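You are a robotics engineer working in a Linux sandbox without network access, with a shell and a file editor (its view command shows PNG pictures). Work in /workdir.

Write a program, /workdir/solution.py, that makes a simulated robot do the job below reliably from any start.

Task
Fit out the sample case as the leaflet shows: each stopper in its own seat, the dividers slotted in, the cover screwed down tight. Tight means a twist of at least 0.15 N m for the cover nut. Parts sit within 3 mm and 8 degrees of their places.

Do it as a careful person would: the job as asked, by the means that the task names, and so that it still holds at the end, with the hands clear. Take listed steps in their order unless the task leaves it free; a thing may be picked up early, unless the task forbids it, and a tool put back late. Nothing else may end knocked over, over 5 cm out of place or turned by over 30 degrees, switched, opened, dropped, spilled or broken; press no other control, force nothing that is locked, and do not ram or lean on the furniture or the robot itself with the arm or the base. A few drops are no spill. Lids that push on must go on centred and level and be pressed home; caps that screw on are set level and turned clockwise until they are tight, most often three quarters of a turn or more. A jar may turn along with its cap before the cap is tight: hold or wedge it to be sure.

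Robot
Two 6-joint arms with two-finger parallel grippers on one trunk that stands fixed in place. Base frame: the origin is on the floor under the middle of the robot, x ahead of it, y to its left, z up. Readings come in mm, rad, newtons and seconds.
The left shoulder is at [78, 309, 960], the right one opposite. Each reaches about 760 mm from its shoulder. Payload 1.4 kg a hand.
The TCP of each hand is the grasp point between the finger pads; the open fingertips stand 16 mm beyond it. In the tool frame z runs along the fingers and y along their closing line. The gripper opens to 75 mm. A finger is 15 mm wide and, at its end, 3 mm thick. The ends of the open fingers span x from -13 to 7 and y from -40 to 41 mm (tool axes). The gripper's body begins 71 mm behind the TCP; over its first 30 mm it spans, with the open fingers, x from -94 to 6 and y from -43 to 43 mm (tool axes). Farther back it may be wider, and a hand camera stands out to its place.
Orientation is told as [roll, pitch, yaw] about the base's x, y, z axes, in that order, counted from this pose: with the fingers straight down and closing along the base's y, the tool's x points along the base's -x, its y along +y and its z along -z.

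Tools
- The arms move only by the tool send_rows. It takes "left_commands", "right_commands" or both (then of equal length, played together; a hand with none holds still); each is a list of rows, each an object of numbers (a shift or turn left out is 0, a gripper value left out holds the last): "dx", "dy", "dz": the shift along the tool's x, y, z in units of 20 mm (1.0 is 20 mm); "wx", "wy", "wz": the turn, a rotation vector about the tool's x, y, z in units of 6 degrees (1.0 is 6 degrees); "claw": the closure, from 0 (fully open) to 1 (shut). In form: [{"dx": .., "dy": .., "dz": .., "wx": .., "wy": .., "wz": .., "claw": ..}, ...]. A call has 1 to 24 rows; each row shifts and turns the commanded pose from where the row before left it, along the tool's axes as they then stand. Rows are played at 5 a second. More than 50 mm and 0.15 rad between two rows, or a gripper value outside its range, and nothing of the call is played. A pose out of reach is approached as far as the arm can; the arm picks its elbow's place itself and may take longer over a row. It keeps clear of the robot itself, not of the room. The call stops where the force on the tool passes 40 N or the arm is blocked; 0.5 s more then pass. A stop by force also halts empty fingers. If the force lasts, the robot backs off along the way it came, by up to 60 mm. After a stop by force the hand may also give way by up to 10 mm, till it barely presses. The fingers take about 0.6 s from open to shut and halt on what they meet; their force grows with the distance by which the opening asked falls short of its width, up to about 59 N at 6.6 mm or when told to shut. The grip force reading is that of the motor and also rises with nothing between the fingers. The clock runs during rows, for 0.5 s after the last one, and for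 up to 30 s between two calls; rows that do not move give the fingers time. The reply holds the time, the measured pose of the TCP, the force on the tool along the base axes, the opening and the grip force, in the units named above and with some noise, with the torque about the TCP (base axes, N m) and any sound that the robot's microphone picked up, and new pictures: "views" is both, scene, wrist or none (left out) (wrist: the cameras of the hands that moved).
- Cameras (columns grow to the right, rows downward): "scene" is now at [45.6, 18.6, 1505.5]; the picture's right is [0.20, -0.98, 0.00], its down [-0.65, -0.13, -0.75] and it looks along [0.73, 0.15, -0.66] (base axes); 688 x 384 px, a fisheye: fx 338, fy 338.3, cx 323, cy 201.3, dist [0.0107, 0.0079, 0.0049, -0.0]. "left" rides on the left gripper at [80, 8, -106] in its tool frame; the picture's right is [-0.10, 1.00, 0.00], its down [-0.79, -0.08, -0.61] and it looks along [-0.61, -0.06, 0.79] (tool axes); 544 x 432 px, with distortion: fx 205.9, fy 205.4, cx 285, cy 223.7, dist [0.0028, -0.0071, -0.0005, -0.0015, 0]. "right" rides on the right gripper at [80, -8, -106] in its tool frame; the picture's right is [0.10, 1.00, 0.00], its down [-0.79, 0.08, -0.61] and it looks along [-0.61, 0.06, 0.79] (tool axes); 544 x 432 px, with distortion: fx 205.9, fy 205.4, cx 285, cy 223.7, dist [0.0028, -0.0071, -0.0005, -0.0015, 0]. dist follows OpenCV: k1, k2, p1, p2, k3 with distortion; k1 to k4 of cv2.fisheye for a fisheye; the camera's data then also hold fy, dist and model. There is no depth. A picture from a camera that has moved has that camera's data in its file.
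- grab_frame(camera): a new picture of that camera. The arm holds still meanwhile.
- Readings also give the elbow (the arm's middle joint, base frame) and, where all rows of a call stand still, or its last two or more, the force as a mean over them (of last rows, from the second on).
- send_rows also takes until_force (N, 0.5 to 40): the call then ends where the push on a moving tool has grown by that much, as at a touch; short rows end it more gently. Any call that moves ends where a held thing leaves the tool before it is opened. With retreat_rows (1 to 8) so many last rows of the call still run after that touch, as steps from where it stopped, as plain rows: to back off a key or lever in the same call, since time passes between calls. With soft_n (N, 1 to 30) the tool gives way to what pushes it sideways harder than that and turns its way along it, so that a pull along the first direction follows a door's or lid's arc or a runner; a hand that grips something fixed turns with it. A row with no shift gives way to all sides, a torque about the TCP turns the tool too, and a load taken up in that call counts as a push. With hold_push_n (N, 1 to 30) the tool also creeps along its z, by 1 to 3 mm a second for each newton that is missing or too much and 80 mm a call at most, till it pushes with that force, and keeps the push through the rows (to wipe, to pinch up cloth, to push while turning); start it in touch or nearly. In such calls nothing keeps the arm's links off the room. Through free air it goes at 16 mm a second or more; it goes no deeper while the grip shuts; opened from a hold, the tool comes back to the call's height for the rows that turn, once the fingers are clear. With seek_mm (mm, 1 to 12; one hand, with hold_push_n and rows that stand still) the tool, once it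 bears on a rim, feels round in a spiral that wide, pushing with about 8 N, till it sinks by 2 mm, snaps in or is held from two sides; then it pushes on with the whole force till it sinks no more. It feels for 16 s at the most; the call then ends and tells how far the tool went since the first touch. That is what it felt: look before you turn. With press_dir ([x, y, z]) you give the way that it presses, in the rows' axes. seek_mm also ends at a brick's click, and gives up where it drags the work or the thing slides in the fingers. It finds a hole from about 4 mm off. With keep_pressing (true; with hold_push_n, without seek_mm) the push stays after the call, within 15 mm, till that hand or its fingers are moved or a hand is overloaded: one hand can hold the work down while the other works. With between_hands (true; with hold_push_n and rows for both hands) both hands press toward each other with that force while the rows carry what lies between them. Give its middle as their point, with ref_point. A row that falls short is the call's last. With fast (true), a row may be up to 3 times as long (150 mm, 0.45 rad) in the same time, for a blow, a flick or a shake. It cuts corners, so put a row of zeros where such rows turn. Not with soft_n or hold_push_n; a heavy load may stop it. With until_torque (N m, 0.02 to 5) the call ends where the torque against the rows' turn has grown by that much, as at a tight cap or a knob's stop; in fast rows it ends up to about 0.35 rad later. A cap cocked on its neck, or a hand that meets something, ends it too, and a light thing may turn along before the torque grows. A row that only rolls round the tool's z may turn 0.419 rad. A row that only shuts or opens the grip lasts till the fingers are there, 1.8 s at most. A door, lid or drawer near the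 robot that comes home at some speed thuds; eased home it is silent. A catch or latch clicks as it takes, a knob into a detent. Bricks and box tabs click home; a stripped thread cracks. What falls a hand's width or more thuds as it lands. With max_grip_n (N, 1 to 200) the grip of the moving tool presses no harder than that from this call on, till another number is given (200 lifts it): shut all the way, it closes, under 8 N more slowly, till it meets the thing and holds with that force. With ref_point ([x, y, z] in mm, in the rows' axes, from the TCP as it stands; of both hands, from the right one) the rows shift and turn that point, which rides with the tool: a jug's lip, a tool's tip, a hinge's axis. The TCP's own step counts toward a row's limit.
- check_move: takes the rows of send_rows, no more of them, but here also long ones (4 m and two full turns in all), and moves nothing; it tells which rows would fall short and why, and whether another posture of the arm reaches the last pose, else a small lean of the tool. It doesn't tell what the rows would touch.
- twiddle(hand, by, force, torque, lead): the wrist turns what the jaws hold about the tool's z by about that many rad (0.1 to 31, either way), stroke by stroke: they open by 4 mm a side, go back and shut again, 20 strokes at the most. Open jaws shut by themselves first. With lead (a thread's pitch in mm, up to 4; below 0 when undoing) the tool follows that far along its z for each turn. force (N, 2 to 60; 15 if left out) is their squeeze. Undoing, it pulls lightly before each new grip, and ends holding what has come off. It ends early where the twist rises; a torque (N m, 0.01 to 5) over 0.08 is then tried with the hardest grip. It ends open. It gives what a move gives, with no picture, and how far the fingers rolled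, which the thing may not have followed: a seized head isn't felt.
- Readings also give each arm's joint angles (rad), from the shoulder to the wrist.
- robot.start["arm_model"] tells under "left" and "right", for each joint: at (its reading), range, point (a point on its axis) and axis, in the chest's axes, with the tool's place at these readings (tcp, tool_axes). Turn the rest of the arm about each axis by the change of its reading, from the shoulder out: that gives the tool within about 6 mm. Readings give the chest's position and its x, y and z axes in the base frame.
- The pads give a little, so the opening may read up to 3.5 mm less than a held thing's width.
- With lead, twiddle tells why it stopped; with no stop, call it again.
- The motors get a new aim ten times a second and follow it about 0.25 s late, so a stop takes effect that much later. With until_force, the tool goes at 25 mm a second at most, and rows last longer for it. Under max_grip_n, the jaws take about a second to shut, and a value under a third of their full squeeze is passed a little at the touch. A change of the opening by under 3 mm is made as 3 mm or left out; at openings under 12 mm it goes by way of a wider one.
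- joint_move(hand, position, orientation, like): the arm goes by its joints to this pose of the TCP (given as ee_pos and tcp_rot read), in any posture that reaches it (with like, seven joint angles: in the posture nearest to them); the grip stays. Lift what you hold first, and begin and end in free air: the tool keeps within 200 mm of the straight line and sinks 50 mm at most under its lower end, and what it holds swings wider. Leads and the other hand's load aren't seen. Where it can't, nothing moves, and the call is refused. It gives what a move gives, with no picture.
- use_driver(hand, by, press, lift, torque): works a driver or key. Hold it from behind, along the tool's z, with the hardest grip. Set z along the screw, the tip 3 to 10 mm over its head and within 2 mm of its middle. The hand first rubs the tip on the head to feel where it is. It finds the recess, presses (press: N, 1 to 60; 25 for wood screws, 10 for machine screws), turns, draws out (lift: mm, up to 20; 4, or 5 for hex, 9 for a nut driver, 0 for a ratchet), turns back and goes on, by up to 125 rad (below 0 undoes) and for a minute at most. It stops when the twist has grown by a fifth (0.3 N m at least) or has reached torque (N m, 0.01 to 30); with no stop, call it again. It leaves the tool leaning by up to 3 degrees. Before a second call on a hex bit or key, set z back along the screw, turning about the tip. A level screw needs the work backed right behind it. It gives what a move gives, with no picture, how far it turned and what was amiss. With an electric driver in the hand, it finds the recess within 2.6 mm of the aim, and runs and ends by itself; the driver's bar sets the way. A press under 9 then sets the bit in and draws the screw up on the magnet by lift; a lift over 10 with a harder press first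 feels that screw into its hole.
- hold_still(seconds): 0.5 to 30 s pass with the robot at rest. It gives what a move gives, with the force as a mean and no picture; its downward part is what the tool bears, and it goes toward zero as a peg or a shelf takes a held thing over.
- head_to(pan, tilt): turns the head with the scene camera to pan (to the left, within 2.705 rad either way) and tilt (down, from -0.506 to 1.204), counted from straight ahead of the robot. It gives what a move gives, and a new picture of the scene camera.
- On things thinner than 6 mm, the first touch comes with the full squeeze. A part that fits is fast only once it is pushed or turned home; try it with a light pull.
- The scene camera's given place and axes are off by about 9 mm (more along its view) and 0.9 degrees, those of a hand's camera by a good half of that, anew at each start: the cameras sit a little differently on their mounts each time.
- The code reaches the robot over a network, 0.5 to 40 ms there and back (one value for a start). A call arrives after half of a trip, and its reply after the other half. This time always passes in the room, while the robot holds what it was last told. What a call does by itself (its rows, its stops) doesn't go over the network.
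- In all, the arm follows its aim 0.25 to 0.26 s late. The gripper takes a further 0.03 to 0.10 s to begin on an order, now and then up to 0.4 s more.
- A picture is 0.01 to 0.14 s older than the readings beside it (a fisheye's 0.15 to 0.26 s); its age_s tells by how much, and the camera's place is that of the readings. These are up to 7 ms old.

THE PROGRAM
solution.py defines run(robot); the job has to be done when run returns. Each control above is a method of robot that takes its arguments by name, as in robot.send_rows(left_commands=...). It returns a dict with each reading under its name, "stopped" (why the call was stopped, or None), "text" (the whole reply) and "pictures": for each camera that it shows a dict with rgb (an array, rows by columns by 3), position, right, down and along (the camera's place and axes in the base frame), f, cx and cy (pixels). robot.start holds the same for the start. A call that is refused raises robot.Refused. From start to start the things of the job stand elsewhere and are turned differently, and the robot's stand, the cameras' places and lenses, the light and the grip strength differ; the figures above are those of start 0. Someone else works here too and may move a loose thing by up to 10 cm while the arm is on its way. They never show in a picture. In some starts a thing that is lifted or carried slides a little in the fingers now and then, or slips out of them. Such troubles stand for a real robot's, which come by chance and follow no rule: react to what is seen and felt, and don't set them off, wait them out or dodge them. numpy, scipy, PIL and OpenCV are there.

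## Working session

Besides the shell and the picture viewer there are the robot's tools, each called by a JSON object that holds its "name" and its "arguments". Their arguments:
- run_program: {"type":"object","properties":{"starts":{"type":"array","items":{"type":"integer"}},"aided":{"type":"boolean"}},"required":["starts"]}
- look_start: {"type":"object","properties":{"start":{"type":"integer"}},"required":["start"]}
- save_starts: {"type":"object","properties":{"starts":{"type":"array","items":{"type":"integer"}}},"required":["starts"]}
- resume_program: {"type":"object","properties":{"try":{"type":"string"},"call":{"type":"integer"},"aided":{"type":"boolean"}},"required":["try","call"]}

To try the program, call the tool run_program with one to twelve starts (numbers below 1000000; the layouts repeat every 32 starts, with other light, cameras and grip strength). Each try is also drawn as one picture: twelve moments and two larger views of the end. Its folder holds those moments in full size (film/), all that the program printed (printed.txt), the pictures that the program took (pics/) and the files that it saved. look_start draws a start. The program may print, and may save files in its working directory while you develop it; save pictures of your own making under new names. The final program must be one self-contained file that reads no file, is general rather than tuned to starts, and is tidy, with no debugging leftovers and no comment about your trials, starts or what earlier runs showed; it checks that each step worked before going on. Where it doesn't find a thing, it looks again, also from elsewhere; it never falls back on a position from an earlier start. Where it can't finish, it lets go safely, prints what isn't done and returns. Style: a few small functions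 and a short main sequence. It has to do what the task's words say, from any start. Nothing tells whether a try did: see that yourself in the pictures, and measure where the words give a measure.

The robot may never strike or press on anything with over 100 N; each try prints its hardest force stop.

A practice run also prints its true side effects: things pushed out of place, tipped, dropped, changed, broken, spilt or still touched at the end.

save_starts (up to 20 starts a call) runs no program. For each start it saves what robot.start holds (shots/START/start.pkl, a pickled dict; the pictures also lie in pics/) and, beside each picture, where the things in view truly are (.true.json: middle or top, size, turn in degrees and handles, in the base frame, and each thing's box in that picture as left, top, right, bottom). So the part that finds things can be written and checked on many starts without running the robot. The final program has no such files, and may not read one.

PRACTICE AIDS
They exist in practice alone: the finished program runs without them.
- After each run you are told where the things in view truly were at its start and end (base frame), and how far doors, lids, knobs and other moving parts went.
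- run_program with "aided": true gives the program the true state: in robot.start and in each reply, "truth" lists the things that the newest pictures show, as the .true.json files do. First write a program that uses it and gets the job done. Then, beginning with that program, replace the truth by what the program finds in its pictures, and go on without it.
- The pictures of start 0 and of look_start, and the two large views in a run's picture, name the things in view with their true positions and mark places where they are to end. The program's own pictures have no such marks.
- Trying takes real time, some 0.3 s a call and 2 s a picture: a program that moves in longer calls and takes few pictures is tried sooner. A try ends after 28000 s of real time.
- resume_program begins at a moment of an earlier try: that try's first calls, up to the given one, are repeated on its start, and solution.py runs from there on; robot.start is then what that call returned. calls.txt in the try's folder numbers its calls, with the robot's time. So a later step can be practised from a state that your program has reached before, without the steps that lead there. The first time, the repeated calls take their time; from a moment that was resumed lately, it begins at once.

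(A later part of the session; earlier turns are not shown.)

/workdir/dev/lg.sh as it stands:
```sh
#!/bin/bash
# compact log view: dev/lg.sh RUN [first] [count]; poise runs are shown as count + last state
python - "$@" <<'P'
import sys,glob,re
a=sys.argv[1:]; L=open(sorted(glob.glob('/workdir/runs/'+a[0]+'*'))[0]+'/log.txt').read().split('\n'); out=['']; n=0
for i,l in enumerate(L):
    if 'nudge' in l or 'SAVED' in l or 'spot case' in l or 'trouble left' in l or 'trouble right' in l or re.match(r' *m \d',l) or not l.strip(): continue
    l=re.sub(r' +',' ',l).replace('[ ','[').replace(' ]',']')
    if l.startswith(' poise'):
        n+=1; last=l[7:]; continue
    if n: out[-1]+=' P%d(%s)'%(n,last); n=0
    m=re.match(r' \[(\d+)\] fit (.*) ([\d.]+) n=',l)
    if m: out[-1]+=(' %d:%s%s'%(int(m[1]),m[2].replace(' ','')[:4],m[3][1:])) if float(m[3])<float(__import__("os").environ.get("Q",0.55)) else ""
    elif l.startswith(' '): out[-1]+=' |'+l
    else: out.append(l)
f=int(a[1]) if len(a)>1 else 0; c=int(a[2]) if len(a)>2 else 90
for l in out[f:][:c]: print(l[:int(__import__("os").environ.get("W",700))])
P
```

```bash
cd /workdir; sed -n 401,800p src/60_steps.py
```

```text
            if min(t.gap(np.vstack([points, points + shift])) for t in others) > 7 \
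                    and plate.gap(points) > 0 and plate.gap(points + 6 * away * pose[:3, 0]) > 1:
                return wedge(slant, lean, roll) + 2 * needed, grip, opening, shift - 5 * away * pose[:3, 0]
    return np.inf, None, 0, None


def draw_long_rack(bench, arm):
    """Draws one end of the long divider toward the robot, until a hand can take it."""
    plate, rack = bench.long_divider, bench.long_rack
    for _ in range(6):
        away = face(arm, plate)
        arm.jaws(75)
        arm.travel(arm.over(put(plate.pose, (-60 * away, -60, 85)), 25))
        bench.observe(arm, plate, 6)
        rack.home = rack.pose if rack.home is None else rack.home
        log(" rack", plate.base.place, plate.base.yaw, plate.local[:3, 3], np.degrees(angle(plate.local)))  # DEV
        if square_grip(arm, plate, rack.pose) is not None:
            return
        cost, grip, opening, shift = plan_hook(bench, arm, plate)
        if grip is None:
            break
        log("hook", arm.side, cost, grip[:3, 2], opening, shift)  # DEV
        astride(bench, arm, plate, grip, opening)
        arm.glide(moved(arm.pose, shift), step=3, push=0.5)
        rack.at(swing(plate, -away * np.degrees((norm(shift) - 5) / 170)) @ rack.pose)
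        arm.glide(arm.lifted(arm.pose, 35), step=6)
    raise Trouble("the long divider stays out of reach")


def turn_back(bench, rack):
    """Pushes on a clip of an empty rack until the rack is turned about as it was."""
    arm = min(bench.arms, key=lambda arm: norm(put(rack.pose, rack.clips) - arm.base, axis=1).min())
    bench.other(arm).rest()
    tips = lambda clip, way, mm: arm.over(put(rack.pose, clip + mm * way + 11 * UP), 30, 70, ahead=16)
    for _ in range(5):
        off = heading((inv(rack.pose) @ rack.home)[:3, 0])
        log(" off home", off, rack.place - rack.home[:3, 3])  # DEV
        lever = lambda clip, way: np.sign(off) * np.cross(clip, way)[2]
        if abs(off) < 20:
            return
        pushes = [push for push in product(rack.clips, np.vstack([np.eye(3)[:2], -np.eye(3)[:2]])) if lever(*push) > 40]
        clip, way = min(pushes, key=lambda push: norm(put(rack.pose, push[0]) - arm.base) + push[0] @ push[1])
        behind = (rack.corners[:, :2] ** 2).sum(1).max() / lever(clip, way)
        goal = lambda yaw: tips(clip, way, np.radians(yaw) * (behind + lever(clip, way)) - 13)
        yaw = next((yaw for yaw in np.arange(min(abs(off) - 11, 15), 3, -1) if arm.room(goal(yaw)) > 0.03), 0)
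        if not yaw:
            break
        arm.jaws(10)
        arm.travel(arm.lifted(tips(clip, way, -28), 25))
        bench.observe(arm, rack, 3)
        arm.poise(tips(clip, way, -28), TIPS, 3, 15, tilt=4)
        arm.lower(tips(clip, way, -28), TIPS)
        back, pivot = arm.lifted(tips(clip, way, -24), 45), frame(np.sign(off) * behind * np.cross(UP, way))
        arm.glide(goal(yaw), step=4)
        rack.at(rack.pose @ pivot @ flat(0, 0, 0, np.sign(off) * yaw) @ inv(pivot))
        arm.glide(back)
        bench.observe(arm, rack, 6)
    if abs(off) > 28:
        raise Trouble(f"the {rack.name} stays turned")


def drag_rack(bench, arm, plate, goal):
    """Slides the short rack toward a pose, by one of its dividers. The jaws first turn it square to them."""
    rack, away = plate.base, face(arm, plate)
    forks = [(square_grip(arm, plate, goal), 0)] + [(tips_at((0, -plate.hold, 25), 90 - away * s, 46), s) for s in range(0, 60, 2)]
    grip, slant = next((G, slant) for G, slant in forks if arm.room(upright(plate) @ G) > 0.08 or slant == 58)
    log("fork", slant, rack.place, rack.yaw)  # DEV
    astride(bench, arm, plate, moved(grip, (6 * away * np.sin(np.radians(slant)), 0, 0)),
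            20 * np.tan(np.radians(slant)) + 18 / np.cos(np.radians(slant)))
    pivot = frame(put(plate.pose, (0, -plate.hold, 0)))
    arm.jaws(0, 30)
    rack.at(pivot @ flat(0, 0, 0, -away * slant) @ inv(pivot) @ rack.pose)
    bench.observe(arm, plate, 5)
    log(" turned", rack.place, rack.yaw, arm.opening, np.degrees(angle(plate.local)))  # DEV
    hold = inv(rack.pose) @ arm.pose
    way = [rack.pose] + list(takewhile(lambda T: arm.room(T @ hold) > 0.05, (between(rack.pose, goal, k / 20) for k in range(1, 21))))
    arm.glide(way[-1] @ hold, step=5)
    rack.at(way[-1])
    arm.relax()
    arm.jaws(20)
    arm.glide(arm.lifted(arm.pose, 30))
    bench.observe(arm, plate, 4)
    log(" dragged", len(way), rack.place, rack.yaw, goal[:3, 3], heading(goal[:3, 0]))  # DEV


def handy_place(bench, arm, rack, plates):
    """The pose nearest to the rack's home, clear of the other things, in which its dividers are within reach."""
    away, others = face(arm, plates[0]), [t for t in bench.things[1:] if not t.rides(rack)]
    outline = grid((0, 0), (72, 72), 8, 4).reshape(-1, 3)
    moves = [m for m in product(range(0, 84, 3), range(-30, 1, 10), range(-30, 31, 10)) if np.hypot(*m[1:]) < 33]
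    for yaw, x, y in sorted(moves, key=lambda m: max(m[0], 12) + 0.12 * len(plates) * np.hypot(*m[1:])):
        pose = moved(rack.home @ flat(0, 0, 0, -away * yaw), (x, y, 0))
        if all(square_grip(arm, p, moved(pose, (3 * len(plates) - 3, 0, 0))) is not None for p in plates[::-1]) \
                and min(t.gap(put(pose, outline)) for t in others) > 2:
            return pose
    raise Trouble("there is no room to turn the short rack")


def slot_in(bench, arm, plate, seat, helper):
    """Sets the divider's toe into its slot, pushes it to the slot's back and sweeps the heel into the other slot."""
    toe, heel = ends = np.array([[0, plate.half, 0], [0, -plate.half, 0]])
    depth = WALL - FLOOR
    pose = lambda sunk, ahead, tip: seat @ tipped(toe, depth - sunk, ahead, tip)
    sunk = lambda: depth - heights(plate, ends)
    ahead = lambda: put(inv(bench.case.pose @ seat), plate.place)[1]
    state = lambda tag: log(" " + tag, *(put(inv(bench.case.pose @ seat) @ plate.pose, ends) - ends - depth * UP).round(1))  # DEV

    def sweep(goal, pivot, done, push=0.0):
        for aside in (0, 4, -4, 7, -7, 0):
            if done():
                return True
            carry(bench, arm, plate, goal @ tipped(pivot, 0, 0, 0, aside), step=2.5, push=push)
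            state("s")  # DEV
        return done()

    def seen_sunk():
        bench.observe(arm, bench.case)
        bench.observe_across(helper, plate)
        state("SEEN"); log(" ", bench.case.place[:2].round(1))  # DEV
        return sunk().min()

    for _ in range(8):
        log("try", arm.reply["t"])  # DEV
        carry(bench, arm, plate, pose(-9, -1.5, 10))
        arm.lower(*aim(bench, arm, plate, pose(0.5, -1.5, 10), ends, 1.0, helper=helper), 4.5)
        state("low")  # DEV
        if sweep(pose(6, -4, 10), heel, lambda: sunk()[0] > 3) \
                and (log(" A") or sweep(pose(5, 3, 10), heel, lambda: ahead() > -0.7)) \
                and (log(" B") or sweep(pose(8, 3, 6), toe, lambda: sunk()[1] > 3.5, 1.2)) and seen_sunk() > 2.5:
            carry(bench, arm, plate, pose(14, 0, 0), pose(depth + 2, 0, 0), step=4)
            if seen_sunk() > depth - 4:
                return
    raise Trouble(f"the {plate.name} doesn't go into its slots")


def level(bench, arm, plate):
    """Presses the lower edge of a divider that has tipped in the fingers on the table, or on the empty tray."""
    ground = bench.case.pose @ flat(128, 0, 0, 90 - 90 * arm.sign) if plate is bench.long_divider \
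        else flat(*bench.tray.place + BOARD * UP, -90)
    plate.local = inv(plate.grip)
    arm.travel(ground @ frame((0, 40, 120)) @ plate.grip, HIGH_UP)
    arm.glide(ground @ frame((0, 0, 4)) @ plate.grip, step=6)
    arm.press(6, put(plate.pose, (0, -plate.hold, 0)))
    plate.at(flat(*plate.place[:2], ground[2, 3], plate.yaw))
    arm.glide(moved(arm.pose, 30 * UP))
    log(" levelled", bench.observe_held(arm, plate))  # DEV


def put_divider(bench, arm, plate, seat):
    helper = bench.other(arm)
    if not bench.holder(plate):
        plate.grip = square_grip(arm, plate, plate.base.pose, 0.15)
        if plate.grip is None:
            raise Trouble(f"the {plate.name} is out of reach")
        log(plate.name, arm.side, plate.grip[:3, 2], arm.reply["t"])  # DEV
        take(bench, arm, plate, upright(plate) @ plate.grip, 200)
        arm.glide(arm.lifted(arm.pose, 20), step=4)
    away = -np.sign(put(inv(bench.case.pose @ seat), helper.base)[0])
    arm.travel(arm.raised(bench.case.pose @ seat @ inv(plate.local), HIGH_UP), HIGH_UP)
    if not bench.observe_held(arm, plate):
        level(bench, arm, plate)
    helper.jaws(75)
    helper.travel(bench.case.pose @ seat @ tool(((0.85 * plate.half - 240) * away, plate.half / 2 - 40, 92), 90 - 78 * away, 28))
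    bring(bench, arm, plate, moved(seat, 60 * UP))
    slot_in(bench, arm, plate, seat, helper)
    let_go(arm, plate, bench.case, 8)
    plate.local = seat
    arm.glide(moved(arm.pose, 25 * UP), step=5)


def put_long_divider(bench, plate):
    arm = bench.holder(plate)
    if not arm:
        arm = min(bench.arms, key=lambda arm: plan_hook(bench, arm, plate)[0])
        bench.other(arm).rest()
        draw_long_rack(bench, arm)
    put_divider(bench, arm, plate, flat(0, 0, FLOOR, 90 - 90 * arm.sign))


def put_short_divider(bench, plate):
    """The farthest one is taken first, and the rack is slid back by the last one."""
    arm, rack = bench.right, bench.short_rack
    bench.left.rest()
    if not bench.holder(plate):
        plates = [p for p in bench.short_dividers if p.base is rack]
        for each in plates:
            face(arm, each)
        rack.home = rack.pose if rack.home is None else rack.home
        for homeward in (len(plates) == 1, False, False):
            if homeward or square_grip(arm, plate, plate.base.pose, 0.15) is None:
                drag_rack(bench, arm, plates[0], handy_place(bench, arm, rack, plates))
    put_divider(bench, arm, plate, flat(0, SLOTS[::-1][bench.short_dividers.index(plate)], FLOOR, -90))


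# ---------------------------------------------------------------- the cover and its nuts

def put_cover(bench, cover):
    """The cover hides the case from the hand that holds it, so the case is sighted beforehand."""
    arm, case = bench.left, bench.case
    bench.right.rest()
    grips = [tips_at((0, 0, 7), -90, lean) for lean in range(10, 46, 3)]
    grip = max(grips, key=lambda G: min(arm.room(moved(T @ G, 40 * UP)) for T in (cover.pose, case.pose @ cover.seat)))
    arm.jaws(40)
    arm.travel(moved(case.pose @ cover.seat @ grip, 20 * UP))
    bench.observe(arm, case, 3)
    bench.observe(arm, case, 1)
    drift = arm.drift
    log("cover", grip[:3, 2], arm.reply["t"])  # DEV
    take(bench, arm, cover, cover.pose @ grip, 45, 24)
    arm.travel(moved(case.pose @ cover.seat @ inv(cover.local), 45 * UP))
    arm.drift = drift
    enter(bench, arm, cover, cover.seat, [(x, y, 0) for x, y in STUDS], STUD_TOP - WALL, 1.2, look=False)
    arm.glide(bench.working_place @ inv(case.pose) @ arm.pose, step=4, push=2)
    case.at(upright(cover) @ inv(cover.seat) @ frame((TABLE + WALL - cover.place[2]) * UP))
    let_go(arm, cover, case)
    cover.bodies, cover.local = make_cover("haze").bodies, cover.seat
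    arm.travel(arm.over(case.place + [-60, 60, 110], 15))
    view = arm.view()
    bench.align(view, arm, {case: case.doubt(3)}, [case, *bench.studs], good=FAIR)
    bench.align(view, arm, {cover: spread((1, 1, 3), 0.5)}, sway=STEADY, good=FAIR)
    log(" cover on", cover.match, cover.local[:3, 3], case.place, case.yaw)  # DEV
    if norm((cover.local - cover.seat)[:3, 3]) > 6:
        raise Trouble("the cover doesn't lie on the case")
    cover.local = cover.seat


def azimuth(arm, nut):
    """How far the upright hand is turned, counted from the line between the shoulder and the nut."""
    return (heading(-arm.pose[:3, 0]) - heading(nut.place - arm.base) + 180) % 360 - 180


def set_nut_on(bench, arm, nut, stud):
    take_small(bench, nut, nut_grip, 15, 17)
    yaw = heading(stud.place - arm.base) - heading(-arm.pose[:3, 0]) + nut.yaw - bench.case.yaw
    seat = flat(*stud.local[:2, 3], STUD_TOP - 4, yaw)
    bring(bench, arm, nut, moved(seat, 30 * UP))
    enter(bench, arm, nut, seat, [(0, 0, 0)], 4, 0.7)
    nut.on(stud, flat(0, 0, STUD_TOP - WALL - 4.5))


def twist_nut(arm, nut, degrees, step, torque):
    """Turns the gripped nut clockwise. Tells whether it went all the way without that much torque."""
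    grip, turns = inv(nut.pose) @ arm.pose, np.linspace(0, -degrees, int(degrees / step) + 2)[1:]
    start, free = azimuth(arm, nut), False
    with suppress(Trouble):
        arm.follow(np.array([arm.solve(nut.pose @ flat(0, 0, 0, yaw) @ grip) for yaw in turns]), push=2, until_torque=torque)
        free = True
    nut.local[2, 3] = max(nut.local[2, 3] - PITCH * (start - azimuth(arm, nut)) / 360, SHEET)
    log(" t%.0f:%.2f" % (start - azimuth(arm, nut), arm.reply[arm.side + "_moment"][2]), "" if free else "stop")  # DEV
    return free


def grip_nut(bench, arm, nut, side, force):
    """Opens, swings back over the nut, and grips it anew."""
    hand = lambda side, height: tips_at(nut.place + height * UP, heading(nut.place - arm.base) + side, 0)
    arm.relax()
    arm.jaws(48)
    if norm(arm.pose[:3, 3] - nut.place) > 50:
        arm.travel(hand(0, 25))
    sides = np.linspace(azimuth(arm, nut), side, int(abs(side - azimuth(arm, nut)) / 7.9) + 2)
    arm.follow(np.array([arm.solve(hand(s, 12)) for s in sides] + [arm.solve(hand(side, height)) for height in (8, 4)]))
    if not bench.align(arm.view(), arm, {bench.case: on_table(2, 0)}, [nut], STEADY):
        raise Trouble("the nut isn't on its stud")
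    arm.poise(hand(side, 3.5), TIPS, 2.2, tilt=2)
    arm.jaws(0, force)
    arm.relax()
    if abs(arm.opening - nut.width + 1) > 3:
        raise Trouble("the fingers didn't get the nut")


def tighten(bench, arm, nut, friction):
    """Turns a snug nut on by small steps. Tells whether the twist has risen well above what is asked for."""
    grip_nut(bench, arm, nut, 50, 200)
    for degrees in (13, 3, 3, 3, 3, 3, 4, 4, 4, 4):
        if not twist_nut(arm, nut, degrees, 2, 0.3) or arm.reply[arm.side + "_moment"][2] - friction > TIGHT + 0.09:
            return True
    return arm.reply[arm.side + "_moment"][2] - friction > TIGHT + 0.03


def screw_nut(bench, nut):
    """Runs a nut down its stud with a light grip, stroke by stroke, and tightens it with a hard one."""
    arm, stud = bench.arms[bench.nuts.index(nut) // 2], bench.studs[bench.nuts.index(nut)]
    bench.other(arm).rest()
    log("nut", arm.side, arm.reply["t"])  # DEV
    if nut.base is stud:
        grip_nut(bench, arm, nut, 102, 15)
    else:
        set_nut_on(bench, arm, nut, stud)
    frictions = [0.06]
    for _ in range(20):
        if twist_nut(arm, nut, azimuth(arm, nut) + 102, 7.9, 0.06):
            frictions.append(arm.reply[arm.side + "_moment"][2])
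        elif tighten(bench, arm, nut, np.median(frictions)):
            let_go(arm, nut, stud, 22)
            nut.local[2, 3] = SHEET
            return arm.glide(moved(arm.pose, 30 * UP))
        grip_nut(bench, arm, nut, 102, 15)
    raise Trouble("the nut doesn't get tight")


# ---------------------------------------------------------------- the job

def free_hands(bench, for_good=False):
    """Notes what has fallen out of the fingers, and sets down what they hold. A divider is kept for another try."""
    for arm in bench.arms:
        arm.read(bench.robot.hold_still(seconds=0.5))
        thing = bench.held(arm)
        if thing and arm.opening < thing.width / 2:
            print(f"The {thing.name} has fallen out of the fingers.")
            thing.on(None).at(flat(*thing.place[:2], TABLE, thing.yaw))
        if not bench.held(arm):
            arm.jaws(arm.opening + 12)
        elif thing not in bench.dividers or for_good:
            place = spare_place(bench, arm, thing)
            arm.rest(440)
            bench.observe_held(arm, thing)
            set_down(bench, arm, thing, place)


def insist(bench, step, *things):
    """Does a step; after trouble it finds the things anew and starts the step again. Tells whether it got done."""
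    for attempt in range(5):
        try:
            if attempt:
                free_hands(bench)
                if step is not Bench.survey:
                    bench.look_again(bench.case, *{t.base for t in things} & {bench.tray, bench.long_rack, bench.short_rack}, *things)
            step(bench, *things)
            return True
        except (Trouble, bench.robot.Refused) as why:
            print(f"Trouble: {why}.")
            log("TROUBLE", why, max(arm.reply["t"] for arm in bench.arms)); trouble(bench)  # DEV
    return False


def leave_safely(bench):
    with suppress(Trouble, bench.robot.Refused):
        free_hands(bench, for_good=True)
        for arm in bench.arms:
            arm.rest()


def plan(bench):
    """The steps, each with its name and what it handles."""
    return [("the things found", Bench.survey),
            *(("a nut set aside", park_nut, nut) for nut in bench.nuts),
            ("the case drawn near", draw_case),
            *((f"the {stopper.name} seated", put_stopper, stopper) for stopper in bench.stoppers),
            *((f"the {stopper.name} checked", put_stopper, stopper) for stopper in bench.stoppers),
            ("the long divider slotted in", put_long_divider, bench.long_divider),
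            ("the long rack turned back", turn_back, bench.long_rack),
            *(("a short divider slotted in", put_short_divider, plate) for plate in bench.short_dividers[::-1]),
            ("the short rack turned back", turn_back, bench.short_rack),
            ("the cover laid on", put_cover, bench.cover),
            *(("a nut screwed tight", screw_nut, nut) for nut in bench.nuts),
            ("the case pushed back", return_case)]


def run(robot):
    bench = Bench(robot)
    undone = plan(bench)
    for name, step, *things in plan(bench):
        if insist(bench, step, *things):
            undone.remove((name, step, *things))
        elif step not in (turn_back, screw_nut):
            break
    leave_safely(bench)
    print("Not done: " + "; ".join(name for name, *_ in undone) if undone else "The case is fitted out and its cover is screwed down.")
```

```bash
cd /workdir; Q=.5 W=420 dev/lg.sh 042_start2 0 75
```

```text
STEP survey 1.50 call 2 real 1 3:case.44 4:case.49 5:case.27 | adjust [0.78 0.66 0.56 0.98 0.57 0.49] 0.69 [582.54 -12.56 740.] 5.62
left eyes 8 [0.14 0.26 0.12 0.09 0.08 0.01] 22:case.36 | adjust [0.73 0.74 0.49 0.87 0.73 0.46] 0.69 [576.55 -21.98 740.] 4.49
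right eyes 8 [0.18 0.11 0.16 0.09 0.05 0.04] 25:case.48 26:case.49 27:case.28 28:case.49 29:case.28 30:case.49
TROUBLE the case isn't to be seen 114.30 33:case.29 35:case.26 38:case.46 | adjust [0.76 1.02 0.38 0.95 0.46 0.69] 0.75 [582.94 -11.83 740.] 5.66
left eyes 8 [0.14 0.27 0.14 0.09 0.1 0.02] 54:case.37 55:case.37 | adjust [0.73 0.97 0.43 0.8 0.55 0.55] 0.70 [576.29 -22.34 740.] 4.43
right eyes 8 [0.14 0.09 0.2 0.06 0.04 0.04] 60:case.26 62:case.31
TROUBLE the case isn't to be seen 224.10 66:case.39 68:case.26 | adjust [0.8 0.88 0.34 1. 0.42 0.58] 0.71 [582.4 -11.68 740.] 5.72
left eyes 8 [0.13 0.26 0.11 0.07 0.11 0.02] 86:case.39 87:case.37 | adjust [0.72 0.79 0.39 0.84 0.61 0.48] 0.66 [575.94 -21.87 740.] 4.51
right eyes 8 [0.1 0.1 0.17 0.06 0.02 0.03] 91:case.49 93:case.26 94:case.49 95:case.28
TROUBLE the case isn't to be seen 333.90 97:case.47 98:case.49 99:case.30 100:case.48 101:case.27 | adjust [0.68 0.76 0.48 0.97 0.26 0.6] 0.67 [582.73 -11.94 740.] 5.61
left eyes 8 [0.12 0.24 0.12 0.08 0.1 0.03] 119:case.38 | adjust [0.6 0.78 0.47 0.87 0.5 0.56] 0.65 [576.11 -22.61 740.] 4.45
right eyes 8 [0.11 0.1 0.19 0.05 0.03 0.03] 122:case.49 124:case.29 125:case.49 126:case.39
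TROUBLE the case isn't to be seen 443.70 130:case.44 132:case.28 | adjust [0.77 0.81 0.49 0.94 0.48 0.62] 0.71 [583.39 -11.98 740.] 5.69
left eyes 8 [0.14 0.29 0.1 0.09 0.09 0.02] 150:case.40 151:case.35 | adjust [0.69 0.75 0.46 0.78 0.56 0.55] 0.64 [576.51 -22.92 740.] 4.44
right eyes 8 [0.08 0.08 0.19 0.04 0.04 0.02] 157:case.27 159:case.34 | spot tray [0.53 0.15 0.12] | spot short rack [0.6 0.3 0.3] | spot long rack [0.47 0.36 0.34] | spot cover [0.27 0.05 -0.06] | spot cover nut [0.55 0.52 0.51] | spot cover nut [0.52 0.51 0.42] | spot cover nut [0.52 0.42 0.19] | spot cover nut [0.52 0.19 0.17] 176:cove.00 177:cove.00 178:cove.00 179:cove.00
STEP park_nut cover nut 553.20 call 317 real 423 | bare 60.00 [426. 380. 740.] P4(0.31 1.09 h 0.2) | gripped 24.60 [0.5 0.16 0.19] | down [0.34 0. -0.94] 1.06
DROP cover nut [451.04 180.72 841.17] | HEARD 579.50 heard: thud
TROUBLE dropped on purpose 582.00 | again case [576.48 -22.97 740.] 4.41 | hints [0.39 448.96 149.46] [0.09 421.59 16.84] [0.06 503.69 -48.42] [-0.01 411.06 -164.2] 187:cove.45 | gain 0.09 0.92 [455.9 150.26 748.71] [0.04 0.03 -1.] | gain -0.27 0 [455.9 150.26 748.71] [0.04 0.03 -1.] | FOUND [456. 150. 743.] 177.00 | again cover nut [455.9 150.26 748.71] 179.97 | bare 60.00 [426. 380. 740.]
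straighten left [-0.2 -0.58 -0.79] 25.30 177.00 | bare 59.96 [418. 90. 740.] P14(0.43 2.03 h 6.2)
TROUBLE the fingers don't get down to the cover nut 641.50 | again case [576.58 -23.01 740.] 4.40 | hints [0.38 448.96 149.46] [0.11 421.59 16.84] [0.1 495.27 16.84] [0.08 501.58 -46.31] 194:cove.41 195:cove.40 | gain 0.09 0.87 [455.96 151.32 749.13] [0.03 0.05 -1.] | gain -0.27 0 [455.96 151.32 749.13] [0.03 0.05 -1.] | FOUND [456. 152. 744.] 176.82 | again cover nut [455.96 151.32 749.13] 179.96 | bare 60.00 [426. 
straighten left [-0.15 -0.6 -0.79] 25.30 176.82 | bare 59.96 [418. 90. 740.] P8(0.76 1.85 h 7.0)
TROUBLE the fingers don't get down to the cover nut 693.50 | again case [576.57 -22.99 740.] 4.41 | hints [0.42 448.96 149.46] [0.11 421.59 16.84] [0.08 501.58 -48.42] [0.01 411.06 -164.2] 202:cove.46 | gain 0.08 0.92 [456.11 151.14 735.92] [-0. -0.01 1.] | gain -0.27 0 [456.11 151.14 735.92] [-0. -0.01 1.] | FOUND [456. 151. 741.] 0.63 | again cover nut [456.11 151.14 735.92] -0.00 | bare 60.00 [426. 380. 740.]
straighten left [0.14 0.37 -0.92] 25.30 0.63 | bare 59.94 [414. 86. 740.] P16(0.97 1.39 h 2.7) P16(0.33 1.08 h 2.4) P16(1.21 1.35 h 2.6) | gripped 24.00 [1.98 0.17 -2.22] | down [-0.14 -0.4 -0.91] 1.35 | hints [0.49 402.64 86.31] [0.14 421.59 16.84] [0.09 501.58 -48.42] [0.04 411.06 -164.2] 210:cove.42 211:cove.39 | gain 0.13 0.90 [409.99 87.2 735.42] [-0.02 -0.04 1.] | gain -0.04 0 [409.99 87.2 735.42] [-0.02 -0.04 
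rake left [409.89 86.97 746.94] [25. 0. 0.] P2(1.74 1.88 h 9.7) | hints [0.51 400.54 88.42] [0.13 421.59 16.84] [0.1 501.58 -46.31] [0.08 503.69 -77.89] 214:cove.42 | gain 0.14 0.89 [411.67 87.47 735.94] [-0.01 -0.04 1.] | gain -0.06 0 [411.67 87.47 735.94] [-0.01 -0.04 1.] | FOUND [412. 87. 741.] 2.57 | again cover nut [411.67 87.47 735.94] -0.02
straighten left [0.09 0.3 -0.95] 25.30 2.57 | bare 60.00 [418. 162. 740.] P16(2.38 2.11 h 3.7) P16(2.33 1.97 h 3.4) P16(0.84 1.97 h 2.5) | shut [-0.49 1.46 -2.86] | gripped 24.00 [-0.31 1.32 -3.01] | down [-0.24 -0.14 -0.96] 1.14 | hints [0.46 408.96 159.99] [0.1 421.59 16.84] [0.07 501.58 -50.52] [0. 411.06 -164.2] 223:cove.38 224:cove.43 | gain 0.12 0.89 [415.93 162.56 735.48] [-0.02 -0.07 1.] | gain -0.22 0 [415.9
rake left [415.79 162.2 747.3] [25. 0. 0.] P2(1.14 1.44 h 11.8) | hints [0.42 413.17 157.89] [0.09 421.59 16.84] [0.09 501.58 -48.42] [0.05 503.69 -82.1] 227:cove.44 228:cove.37 | gain 0.10 0.86 [420.95 160.62 748.94] [-0. 0.02 -1.] | gain -0.24 0 [420.95 160.62 748.94] [-0. 0.02 -1.] | FOUND [421. 161. 743.] 178.77 | again cover nut [420.95 160.62 748.94] -180.00
straighten left [0.01 -0.62 -0.79] 25.30 178.77 | bare 59.15 [418. 86. 740.] P11(1.95 2.74 h 7.9)
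TROUBLE the fingers don't get down to the cover nut 1053.50 | again case [576.49 -22.97 740.] 4.43 | hints [0.47 413.17 157.89] [0.1 421.59 16.84] [0.08 501.58 -48.42] [0.04 505.79 -77.89] | gain 0.09 0.89 [420.68 160.47 748.95] [0.02 0.03 -1.] | gain -0.22 0 [420.68 160.47 748.95] [0.02 0.03 -1.] | FOUND [421. 161. 743.] 177.87 | again cover nut [420.68 160.47 748.95] 179.98 | bare 60.00 [426. 380. 740.]
straighten left [-0.19 -0.58 -0.79] 25.30 177.87 | bare 59.15 [418. 86. 740.] P16(1.23 2.26 h 6.9)
TROUBLE the fingers don't get down to the cover nut 1113.50
STEP park_nut cover nut 1113.50 call 711 real 842 | bare 60.00 [426. 380. 740.] P2(0.55 0.75 h -0.6) | gripped 24.60 [0.01 0.09 1.39] | down [0.03 -0. -1.] 1.25
STEP park_nut cover nut 1141.80 call 731 real 868 | bare 50.36 [398. -268. 740.] P2(0.67 0.63 h -0.5) P9(0.54 0.84 h -0.3) | gripped 24.00 [-0.75 -0.15 0.44] | down [-0.02 0. -1.] 1.44
DROP cover nut [419.11 -68.59 834.99]
TROUBLE dropped on purpose 1179.20 | again case [576.69 -22.87 740.] 4.45 | hints [0.43 446.85 4.21] [0.14 503.69 -77.89] [0.13 495.27 18.95] [0.06 417.38 159.99] | gain 0.17 0.86 [453.49 4.18 740.93] [-0.05 -0.05 1.] | gain -0.17 0 [453.49 4.18 740.93] [-0.05 -0.05 1.] | FOUND [453. 4. 746.] 3.84 | again cover nut [453.49 4.18 740.93] -0.06 | bare 50.36 [398. -268. 740.] P3(0.72 0.57 h 0.0) 255:cove.40
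TROUBLE the cover nut isn't where it was 1226.60 | again case [576.71 -22.86 740.] 4.44 | hints [0.44 446.85 4.21] [0.15 501.58 -44.21] [0.14 503.69 -80.] [0.1 417.38 159.99] 261:cove.48 | gain 0.18 0.92 [452.58 3.55 755.38] [0.03 0.06 -1.] | gain -0.16 0 [452.58 3.55 755.38] [0.03 0.06 -1.] | FOUND [453. 4. 750.] 176.18 | again cover nut [452.58 3.55 755.38] 179.95 | bare 49.58 [398. -268. 740.]
straighten right [0.48 -0.39 -0.79] 25.30 176.18 | bare 60.00 [414. -58. 740.] P2(0.17 0.99 h 1.0) | gripped 24.00 [1.04 0.18 -0.77] | down [-0.24 0.65 -0.72] 98.08 | hints [0.43 404.75 -63.15] [0.16 503.69 -80.] [0.12 411.06 -164.2] [0.07 417.38 159.99] 270:cove.46 | gain 0.14 0.81 [408.54 -58.57 750.7] [0.38 -0.93 0.02] | gain -0.30 0 [408.54 -58.57 750.7] [0.38 -0.93 0.02] | FOUND [411. -64. 751.] 88.86 | true [42
straighten right [-0.21 0.5 -0.84] 25.30 88.86 | bare 54.36 [406. -230. 740.] P4(0.31 0.35 h 1.1) | gripped 24.00 [0.93 1.25 -0.98] 275:cove.46 | down [0.69 -0. -0.72] 12.06 | hints [0.48 398.43 -225.25] [0.1 501.58 -46.31] [0.1 503.69 -77.89] [0.05 495.27 18.95] 279:cove.46 280:cove.35 | gain 0.11 0.87 [404.34 -227.24 738.69] [-0.03 0.03 1.] | gain -0.02 0 [404.34 -227.24 738.69] [-0.03 0.03 1.] | FOUND [404. -227. 
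STEP park_nut cover nut 1403.70 call 904 real 1085 | bare 52.00 [394. -548. 740.] P2(0.70 0.68 h -0.1) | gripped 24.00 [-0.03 -0.04 0.67] | down [-0.02 -0. -1.] 1.08
STEP draw_case 1431.80 call 924 real 1110
edge 356.00 -259.02 173.16
case [450.1 -11.46 740.] -0.93 [4.2, 0.7, 1.2]
case [428.87 -10.94 740.] -1.31 [3.8, 2.1, 0.3]
STEP put_stopper long wine cork 1453.00 call 937 real 1128 | off seat [82.6 -544.45 -0.4] 0.00
long wine cork right 18.16 [0.34 -0.03 -0.94] 1453.00 P2(0.58 0.41 h 0.0) | gripped 24.60 [0.32 -1.05 1.28]
DROP long wine cork [467.48 -403.51 832.84] | true [489. -399. 761.] tilt 90
TROUBLE dropped on purpose 1470.20 304:case.46 | again case [430.58 -11.25 740.] -1.61 | hints [0.58 457.77 -420.74] [0.33 481.81 -420.74] [0.21 433.72 -417.74] [-0.01 770.32 -180.32] 311:long.42 | gain 0.33 0.98 [467.54 -410.37 747.22] [1. -0.04 0.01] 312:long.19 313:long.19 314:long.36 315:long.16 | gain 0.06 0 [467.54 -410.37 747.22] [1. -0.04 0.01] | FOUND [467. -410. 760.] 0.81 | true [489. -399. 761.] tilt 90 |
long wine cork right -14.84 [0.36 -0.01 -0.93] 1495.70
straighten right [-0.02 -0.47 -0.88] 53.80 0.81 P2(0.57 0.64 h 1.0) | gripped 53.80 [0.06 0.01 -0.92] | down [-0. -0.62 -0.79] 0.47 | hints [0.53 472.79 -444.79] [0.34 448.75 -444.79] [0.14 496.84 -447.79] [-0. 770.32 -180.32] 324:long.38 | gain 0.35 0.98 [469.69 -437.53 747.53] [1. -0.03 0.] 325:long.26 326:long.20 327:long.21 328:long.26 | gain 0.10 0 [469.69 -437.53 747.53] [1. -0.03 0.] | FOUND [470. -438. 760.] 
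long wine cork right 18.16 [0.34 -0.01 -0.94] 1543.30 P8(0.38 0.52 h 1.0) | gripped 24.30 [-0.34 -0.26 -0.24] 334:long.12 P11(0.35 0.41 h 5.1) P5(0.23 1.09 h 4.6) P6(0.26 0.89 h 6.4) P3(0.22 0.28 h 6.3) | entered -4.90 | seated [0.95 0.9 3.62] | off seat [0.47 1.33 0.] 0.00 | TRUE [-35. 121. 20.] tilt 90
STEP put_stopper natural wine cork 1605.40 call 1058 real 1261 | off seat [83.6 -333.35 -0.4] 0.00
natural wine cork right 19.66 [0.07 -0. -1.] 1605.40 P8(0.59 1.28 h -0.1) | gripped 23.70 [0.03 0.53 1.44] P3(0.14 0.42 h 5.7) | entered -4.85 | seated [1.39 1.21 3.39] | off seat [0.42 1.56 0.] 0.00 | TRUE [-35. 62. 20.] tilt 90
STEP put_stopper fat sparkling cork 1641.70 call 1091 real 1295 | off seat [72.64 -476.36 -0.4] 0.00
fat sparkling cork right 22.52 [0.07 -0.01 -1.] 1641.70 P3(0.79 1.53 h 0.9) | gripped 29.40 [-0.25 0.03 0.24] P5(0.29 0.58 h 5.0) | entered -3.35 | seated [-1.87 -1.68 0.18] | off seat [-0.97 -2.04 0.] 0.00 | TRUE [-36. -2. 23.] tilt 90
STEP put_stopper dark granule cork 1677.00 call 1121 real 1330 | off seat [83.5 -261.85 -0.4] 0.00
dark granule cork right 19.37 [0.07 -0.01 -1.] 1677.00 P3(0.34 0.77 h 0.3) | gripped 22.70 [-0.22 -0.33 0.84] P4(0.20 0.60 h 6.1) | entered -5.31 | seated [-1.58 1.56 1.75] | off seat [-0.56 0.59 0.] 0.00 | TRUE [-35. -59. 19.] tilt 90
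STEP put_stopper short wine cork 1707.70 call 1150 real 1360 | off seat [81.78 -252.55 -0.4] 0.00
short wine cork right 19.02 [0.07 -0.01 -1.] 1707.70 P6(0.70 0.91 h -0.1) | gripped 21.80 [0.84 -0.1 0.94]
DROP short wine cork [401.72 -125.93 837.39] | true [438. -134. 762.] tilt 76
TROUBLE dropped on purpose 1734.00 | again case [430.34 -11.86 740.] -1.52 | hints [0.35 424.44 -144.87] [0.02 719.35 -307.84] [-0.02 747.8 -315.6] [-0.08 755.56 -388.04] 398:shor.23 399:shor.25 400:shor.21 401:shor.21 | gain 0.17 0 [401.73 -125. 740.] [0.89 0.46 0.] 402:shor.09 403:shor.31 404:shor.48 | gain 0.14 0.90 [420.22 -145.72 750.21] [0.81 0.53 -0.25] | FOUND [422. -144. 761.] 14.58 | true [438. -134. 762.] 
short wine cork right 8.21 [-0.15 -0.11 -0.98] 1760.90
rake right [422.5 -144.15 775.41] [12.5 21.65 0.] P2(0.10 1.19 h 9.7) | hints [0.31 427.03 -144.87] [0.03 719.35 -307.84] [-0.01 747.8 -315.6] [-0.06 755.56 -388.04] 408:shor.41 409:shor.42 410:shor.23 411:shor.25 | gain 0.16 0 [432.72 -124.06 750.21] [0.81 0.53 -0.25] 412:shor.23 413:shor.25 414:shor.30 415:shor.36 | gain 0.13 0 [432.72 -124.06 750.21] [0.81 0.53 -0.25] 417:shor.17 418:shor.08 419:shor.16 420:shor.0
TROUBLE the short wine cork isn't to be seen 1876.50 | again case [430.31 -11.9 740.] -1.54 | hints [0.29 427.03 -144.87] [0.02 719.35 -307.84] [-0.02 747.8 -315.6] [-0.05 752.97 -344.06] 427:shor.32 428:shor.23 429:shor.49 430:shor.17 | gain 0.16 0 [432.72 -124.06 750.21] [1. 0. 0.] 434:shor.46 435:shor.39 | gain 0.12 0.95 [425.62 -143.94 748.18] [0.77 0.63 -0.08] | FOUND [426. -143. 759.] 4.60 | true [442. -134. 76
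short wine cork right 4.97 [-0. -0.01 -1.] 1902.20
straighten right [-0.17 -0.14 -0.97] 22 4.60 P3(0.63 1.65 h 0.6) P3(0.72 0.13 h -0.0) | gripped 21.80 [-0.61 -0.99 0.14] | down [-0.12 -0. -0.99] 1.37 | hints [0.66 473.59 -393.21] [0.06 716.76 -307.84] [0. 752.97 -344.06] [0. 747.8 -315.6] 446:shor.46 447:shor.42 | gain 0.26 0.92 [471.74 -385.61 746.83] [1. -0.07 0.02] | gain -0.12 0 [471.74 -385.61 746.83] [1. -0.07 0.02] | FOUND [471. -386. 758.] 1.31 | true [493.
short wine cork right 19.02 [0.09 -0. -1.] 1950.60 P5(0.17 1.16 h 0.1) | gripped 21.40 [0.24 -0.3 0.36] P8(0.54 0.32 h 4.3) P2(0.14 0.46 h 6.1) | entered -5.24 | seated [0.86 -0.58 2.31] | off seat [0.29 -0.72 0.] 0.00 | TRUE [-35. -121. 19.] tilt 90
STEP put_stopper plastic-top stopper 1991.60 call 1343 real 1579 | off seat [83.41 -495.61 -0.4] 0.00
plastic-top stopper right 20.44 [0.47 -0. -0.88] 1991.60 P5(0.52 1.89 h -0.3) P5(0.09 1.07 h 0.0) | gripped 18.90 [-0.07 -0.22 -0.07]
DROP plastic-top stopper [510.01 -192.6 818.57] | true [527. -184. 756.] tilt 0
TROUBLE dropped on purpose 2018.60 | again case [430.37 -12.14 740.] -1.43 | hints [0.07 510.18 -199.56] [-0.15 421.8 125.44] [-0.15 396.14 128.29] [-0.23 347.67 299.34] | gain -0.00 0 [509.94 -192.3 740.] [0. 0. 1.] | gain -0.15 0 [509.94 -192.3 740.] [0. 0. 1.] | gain -0.00 0 [509.94 -192.3 740.] [0. 0. 1.] | gain -0.16 0 [509.94 -192.3 740.] [0. 0. 1.] | gain -0.07 0 [509.94 -192.3 740.] [0. 0. 1.] | gain -0.11 0 
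TROUBLE the plastic-top stopper isn't to be seen 2123.60 | again case [430.54 -12.19 740.] -1.41 | hints [0.07 507.32 -199.56] [-0.15 398.99 128.29] [-0.17 424.65 125.44] [-0.23 347.67 299.34] | gain 0.00 0.89 [511.18 -195.22 738.83] [0. -0.02 1.] | gain -0.15 0 [511.18 -195.22 738.83] [0. -0.02 1.] | FOUND [511. -196. 755.] 1.24 | again plastic-top stopper [511.18 -195.22 738.83] 0.00 | off seat [50.19 -301.32 -9.57
plastic-top stopper right 19.84 [0.23 -0.39 -0.89] 2149.40 478:plas.00 479:plas.00
TROUBLE the plastic-top stopper isn't where it was 2160.60 | again case [430.45 -12.04 740.] -1.46 | hints [0.07 510.18 -199.56] [-0.14 398.99 128.29] [-0.14 424.65 125.44] [-0.23 347.67 299.34] | gain -0.01 0 [510.65 -194.87 738.69] [-0. -0.02 1.] | gain -0.16 0 [510.65 -194.87 738.69] [-0. -0.02 1.] | gain -0.01 0 [510.65 -194.87 738.69] [-0. -0.02 1.] | gain -0.17 0 [510.65 -194.87 738.69] [-0. -0.02 1.] | gain -0
TROUBLE the plastic-top stopper isn't to be seen 2263.80 | again case [430.39 -12.11 740.] -1.46 | hints [0.07 510.18 -199.56] [-0.15 398.99 128.29] [-0.23 347.67 299.34] [-0.29 347.67 390.57] | gain -0.02 0 [510.65 -194.87 738.69] [0. 0. 1.] | gain -0.16 0 [510.65 -194.87 738.69] [0. 0. 1.] | gain -0.02 0 [510.65 -194.87 738.69] [0. 0. 1.] | gain -0.17 0 [510.65 -194.87 738.69] [0. 0. 1.] | gain -0.09 0 [510.65 -194
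TROUBLE the plastic-top stopper isn't to be seen 2367.30
```

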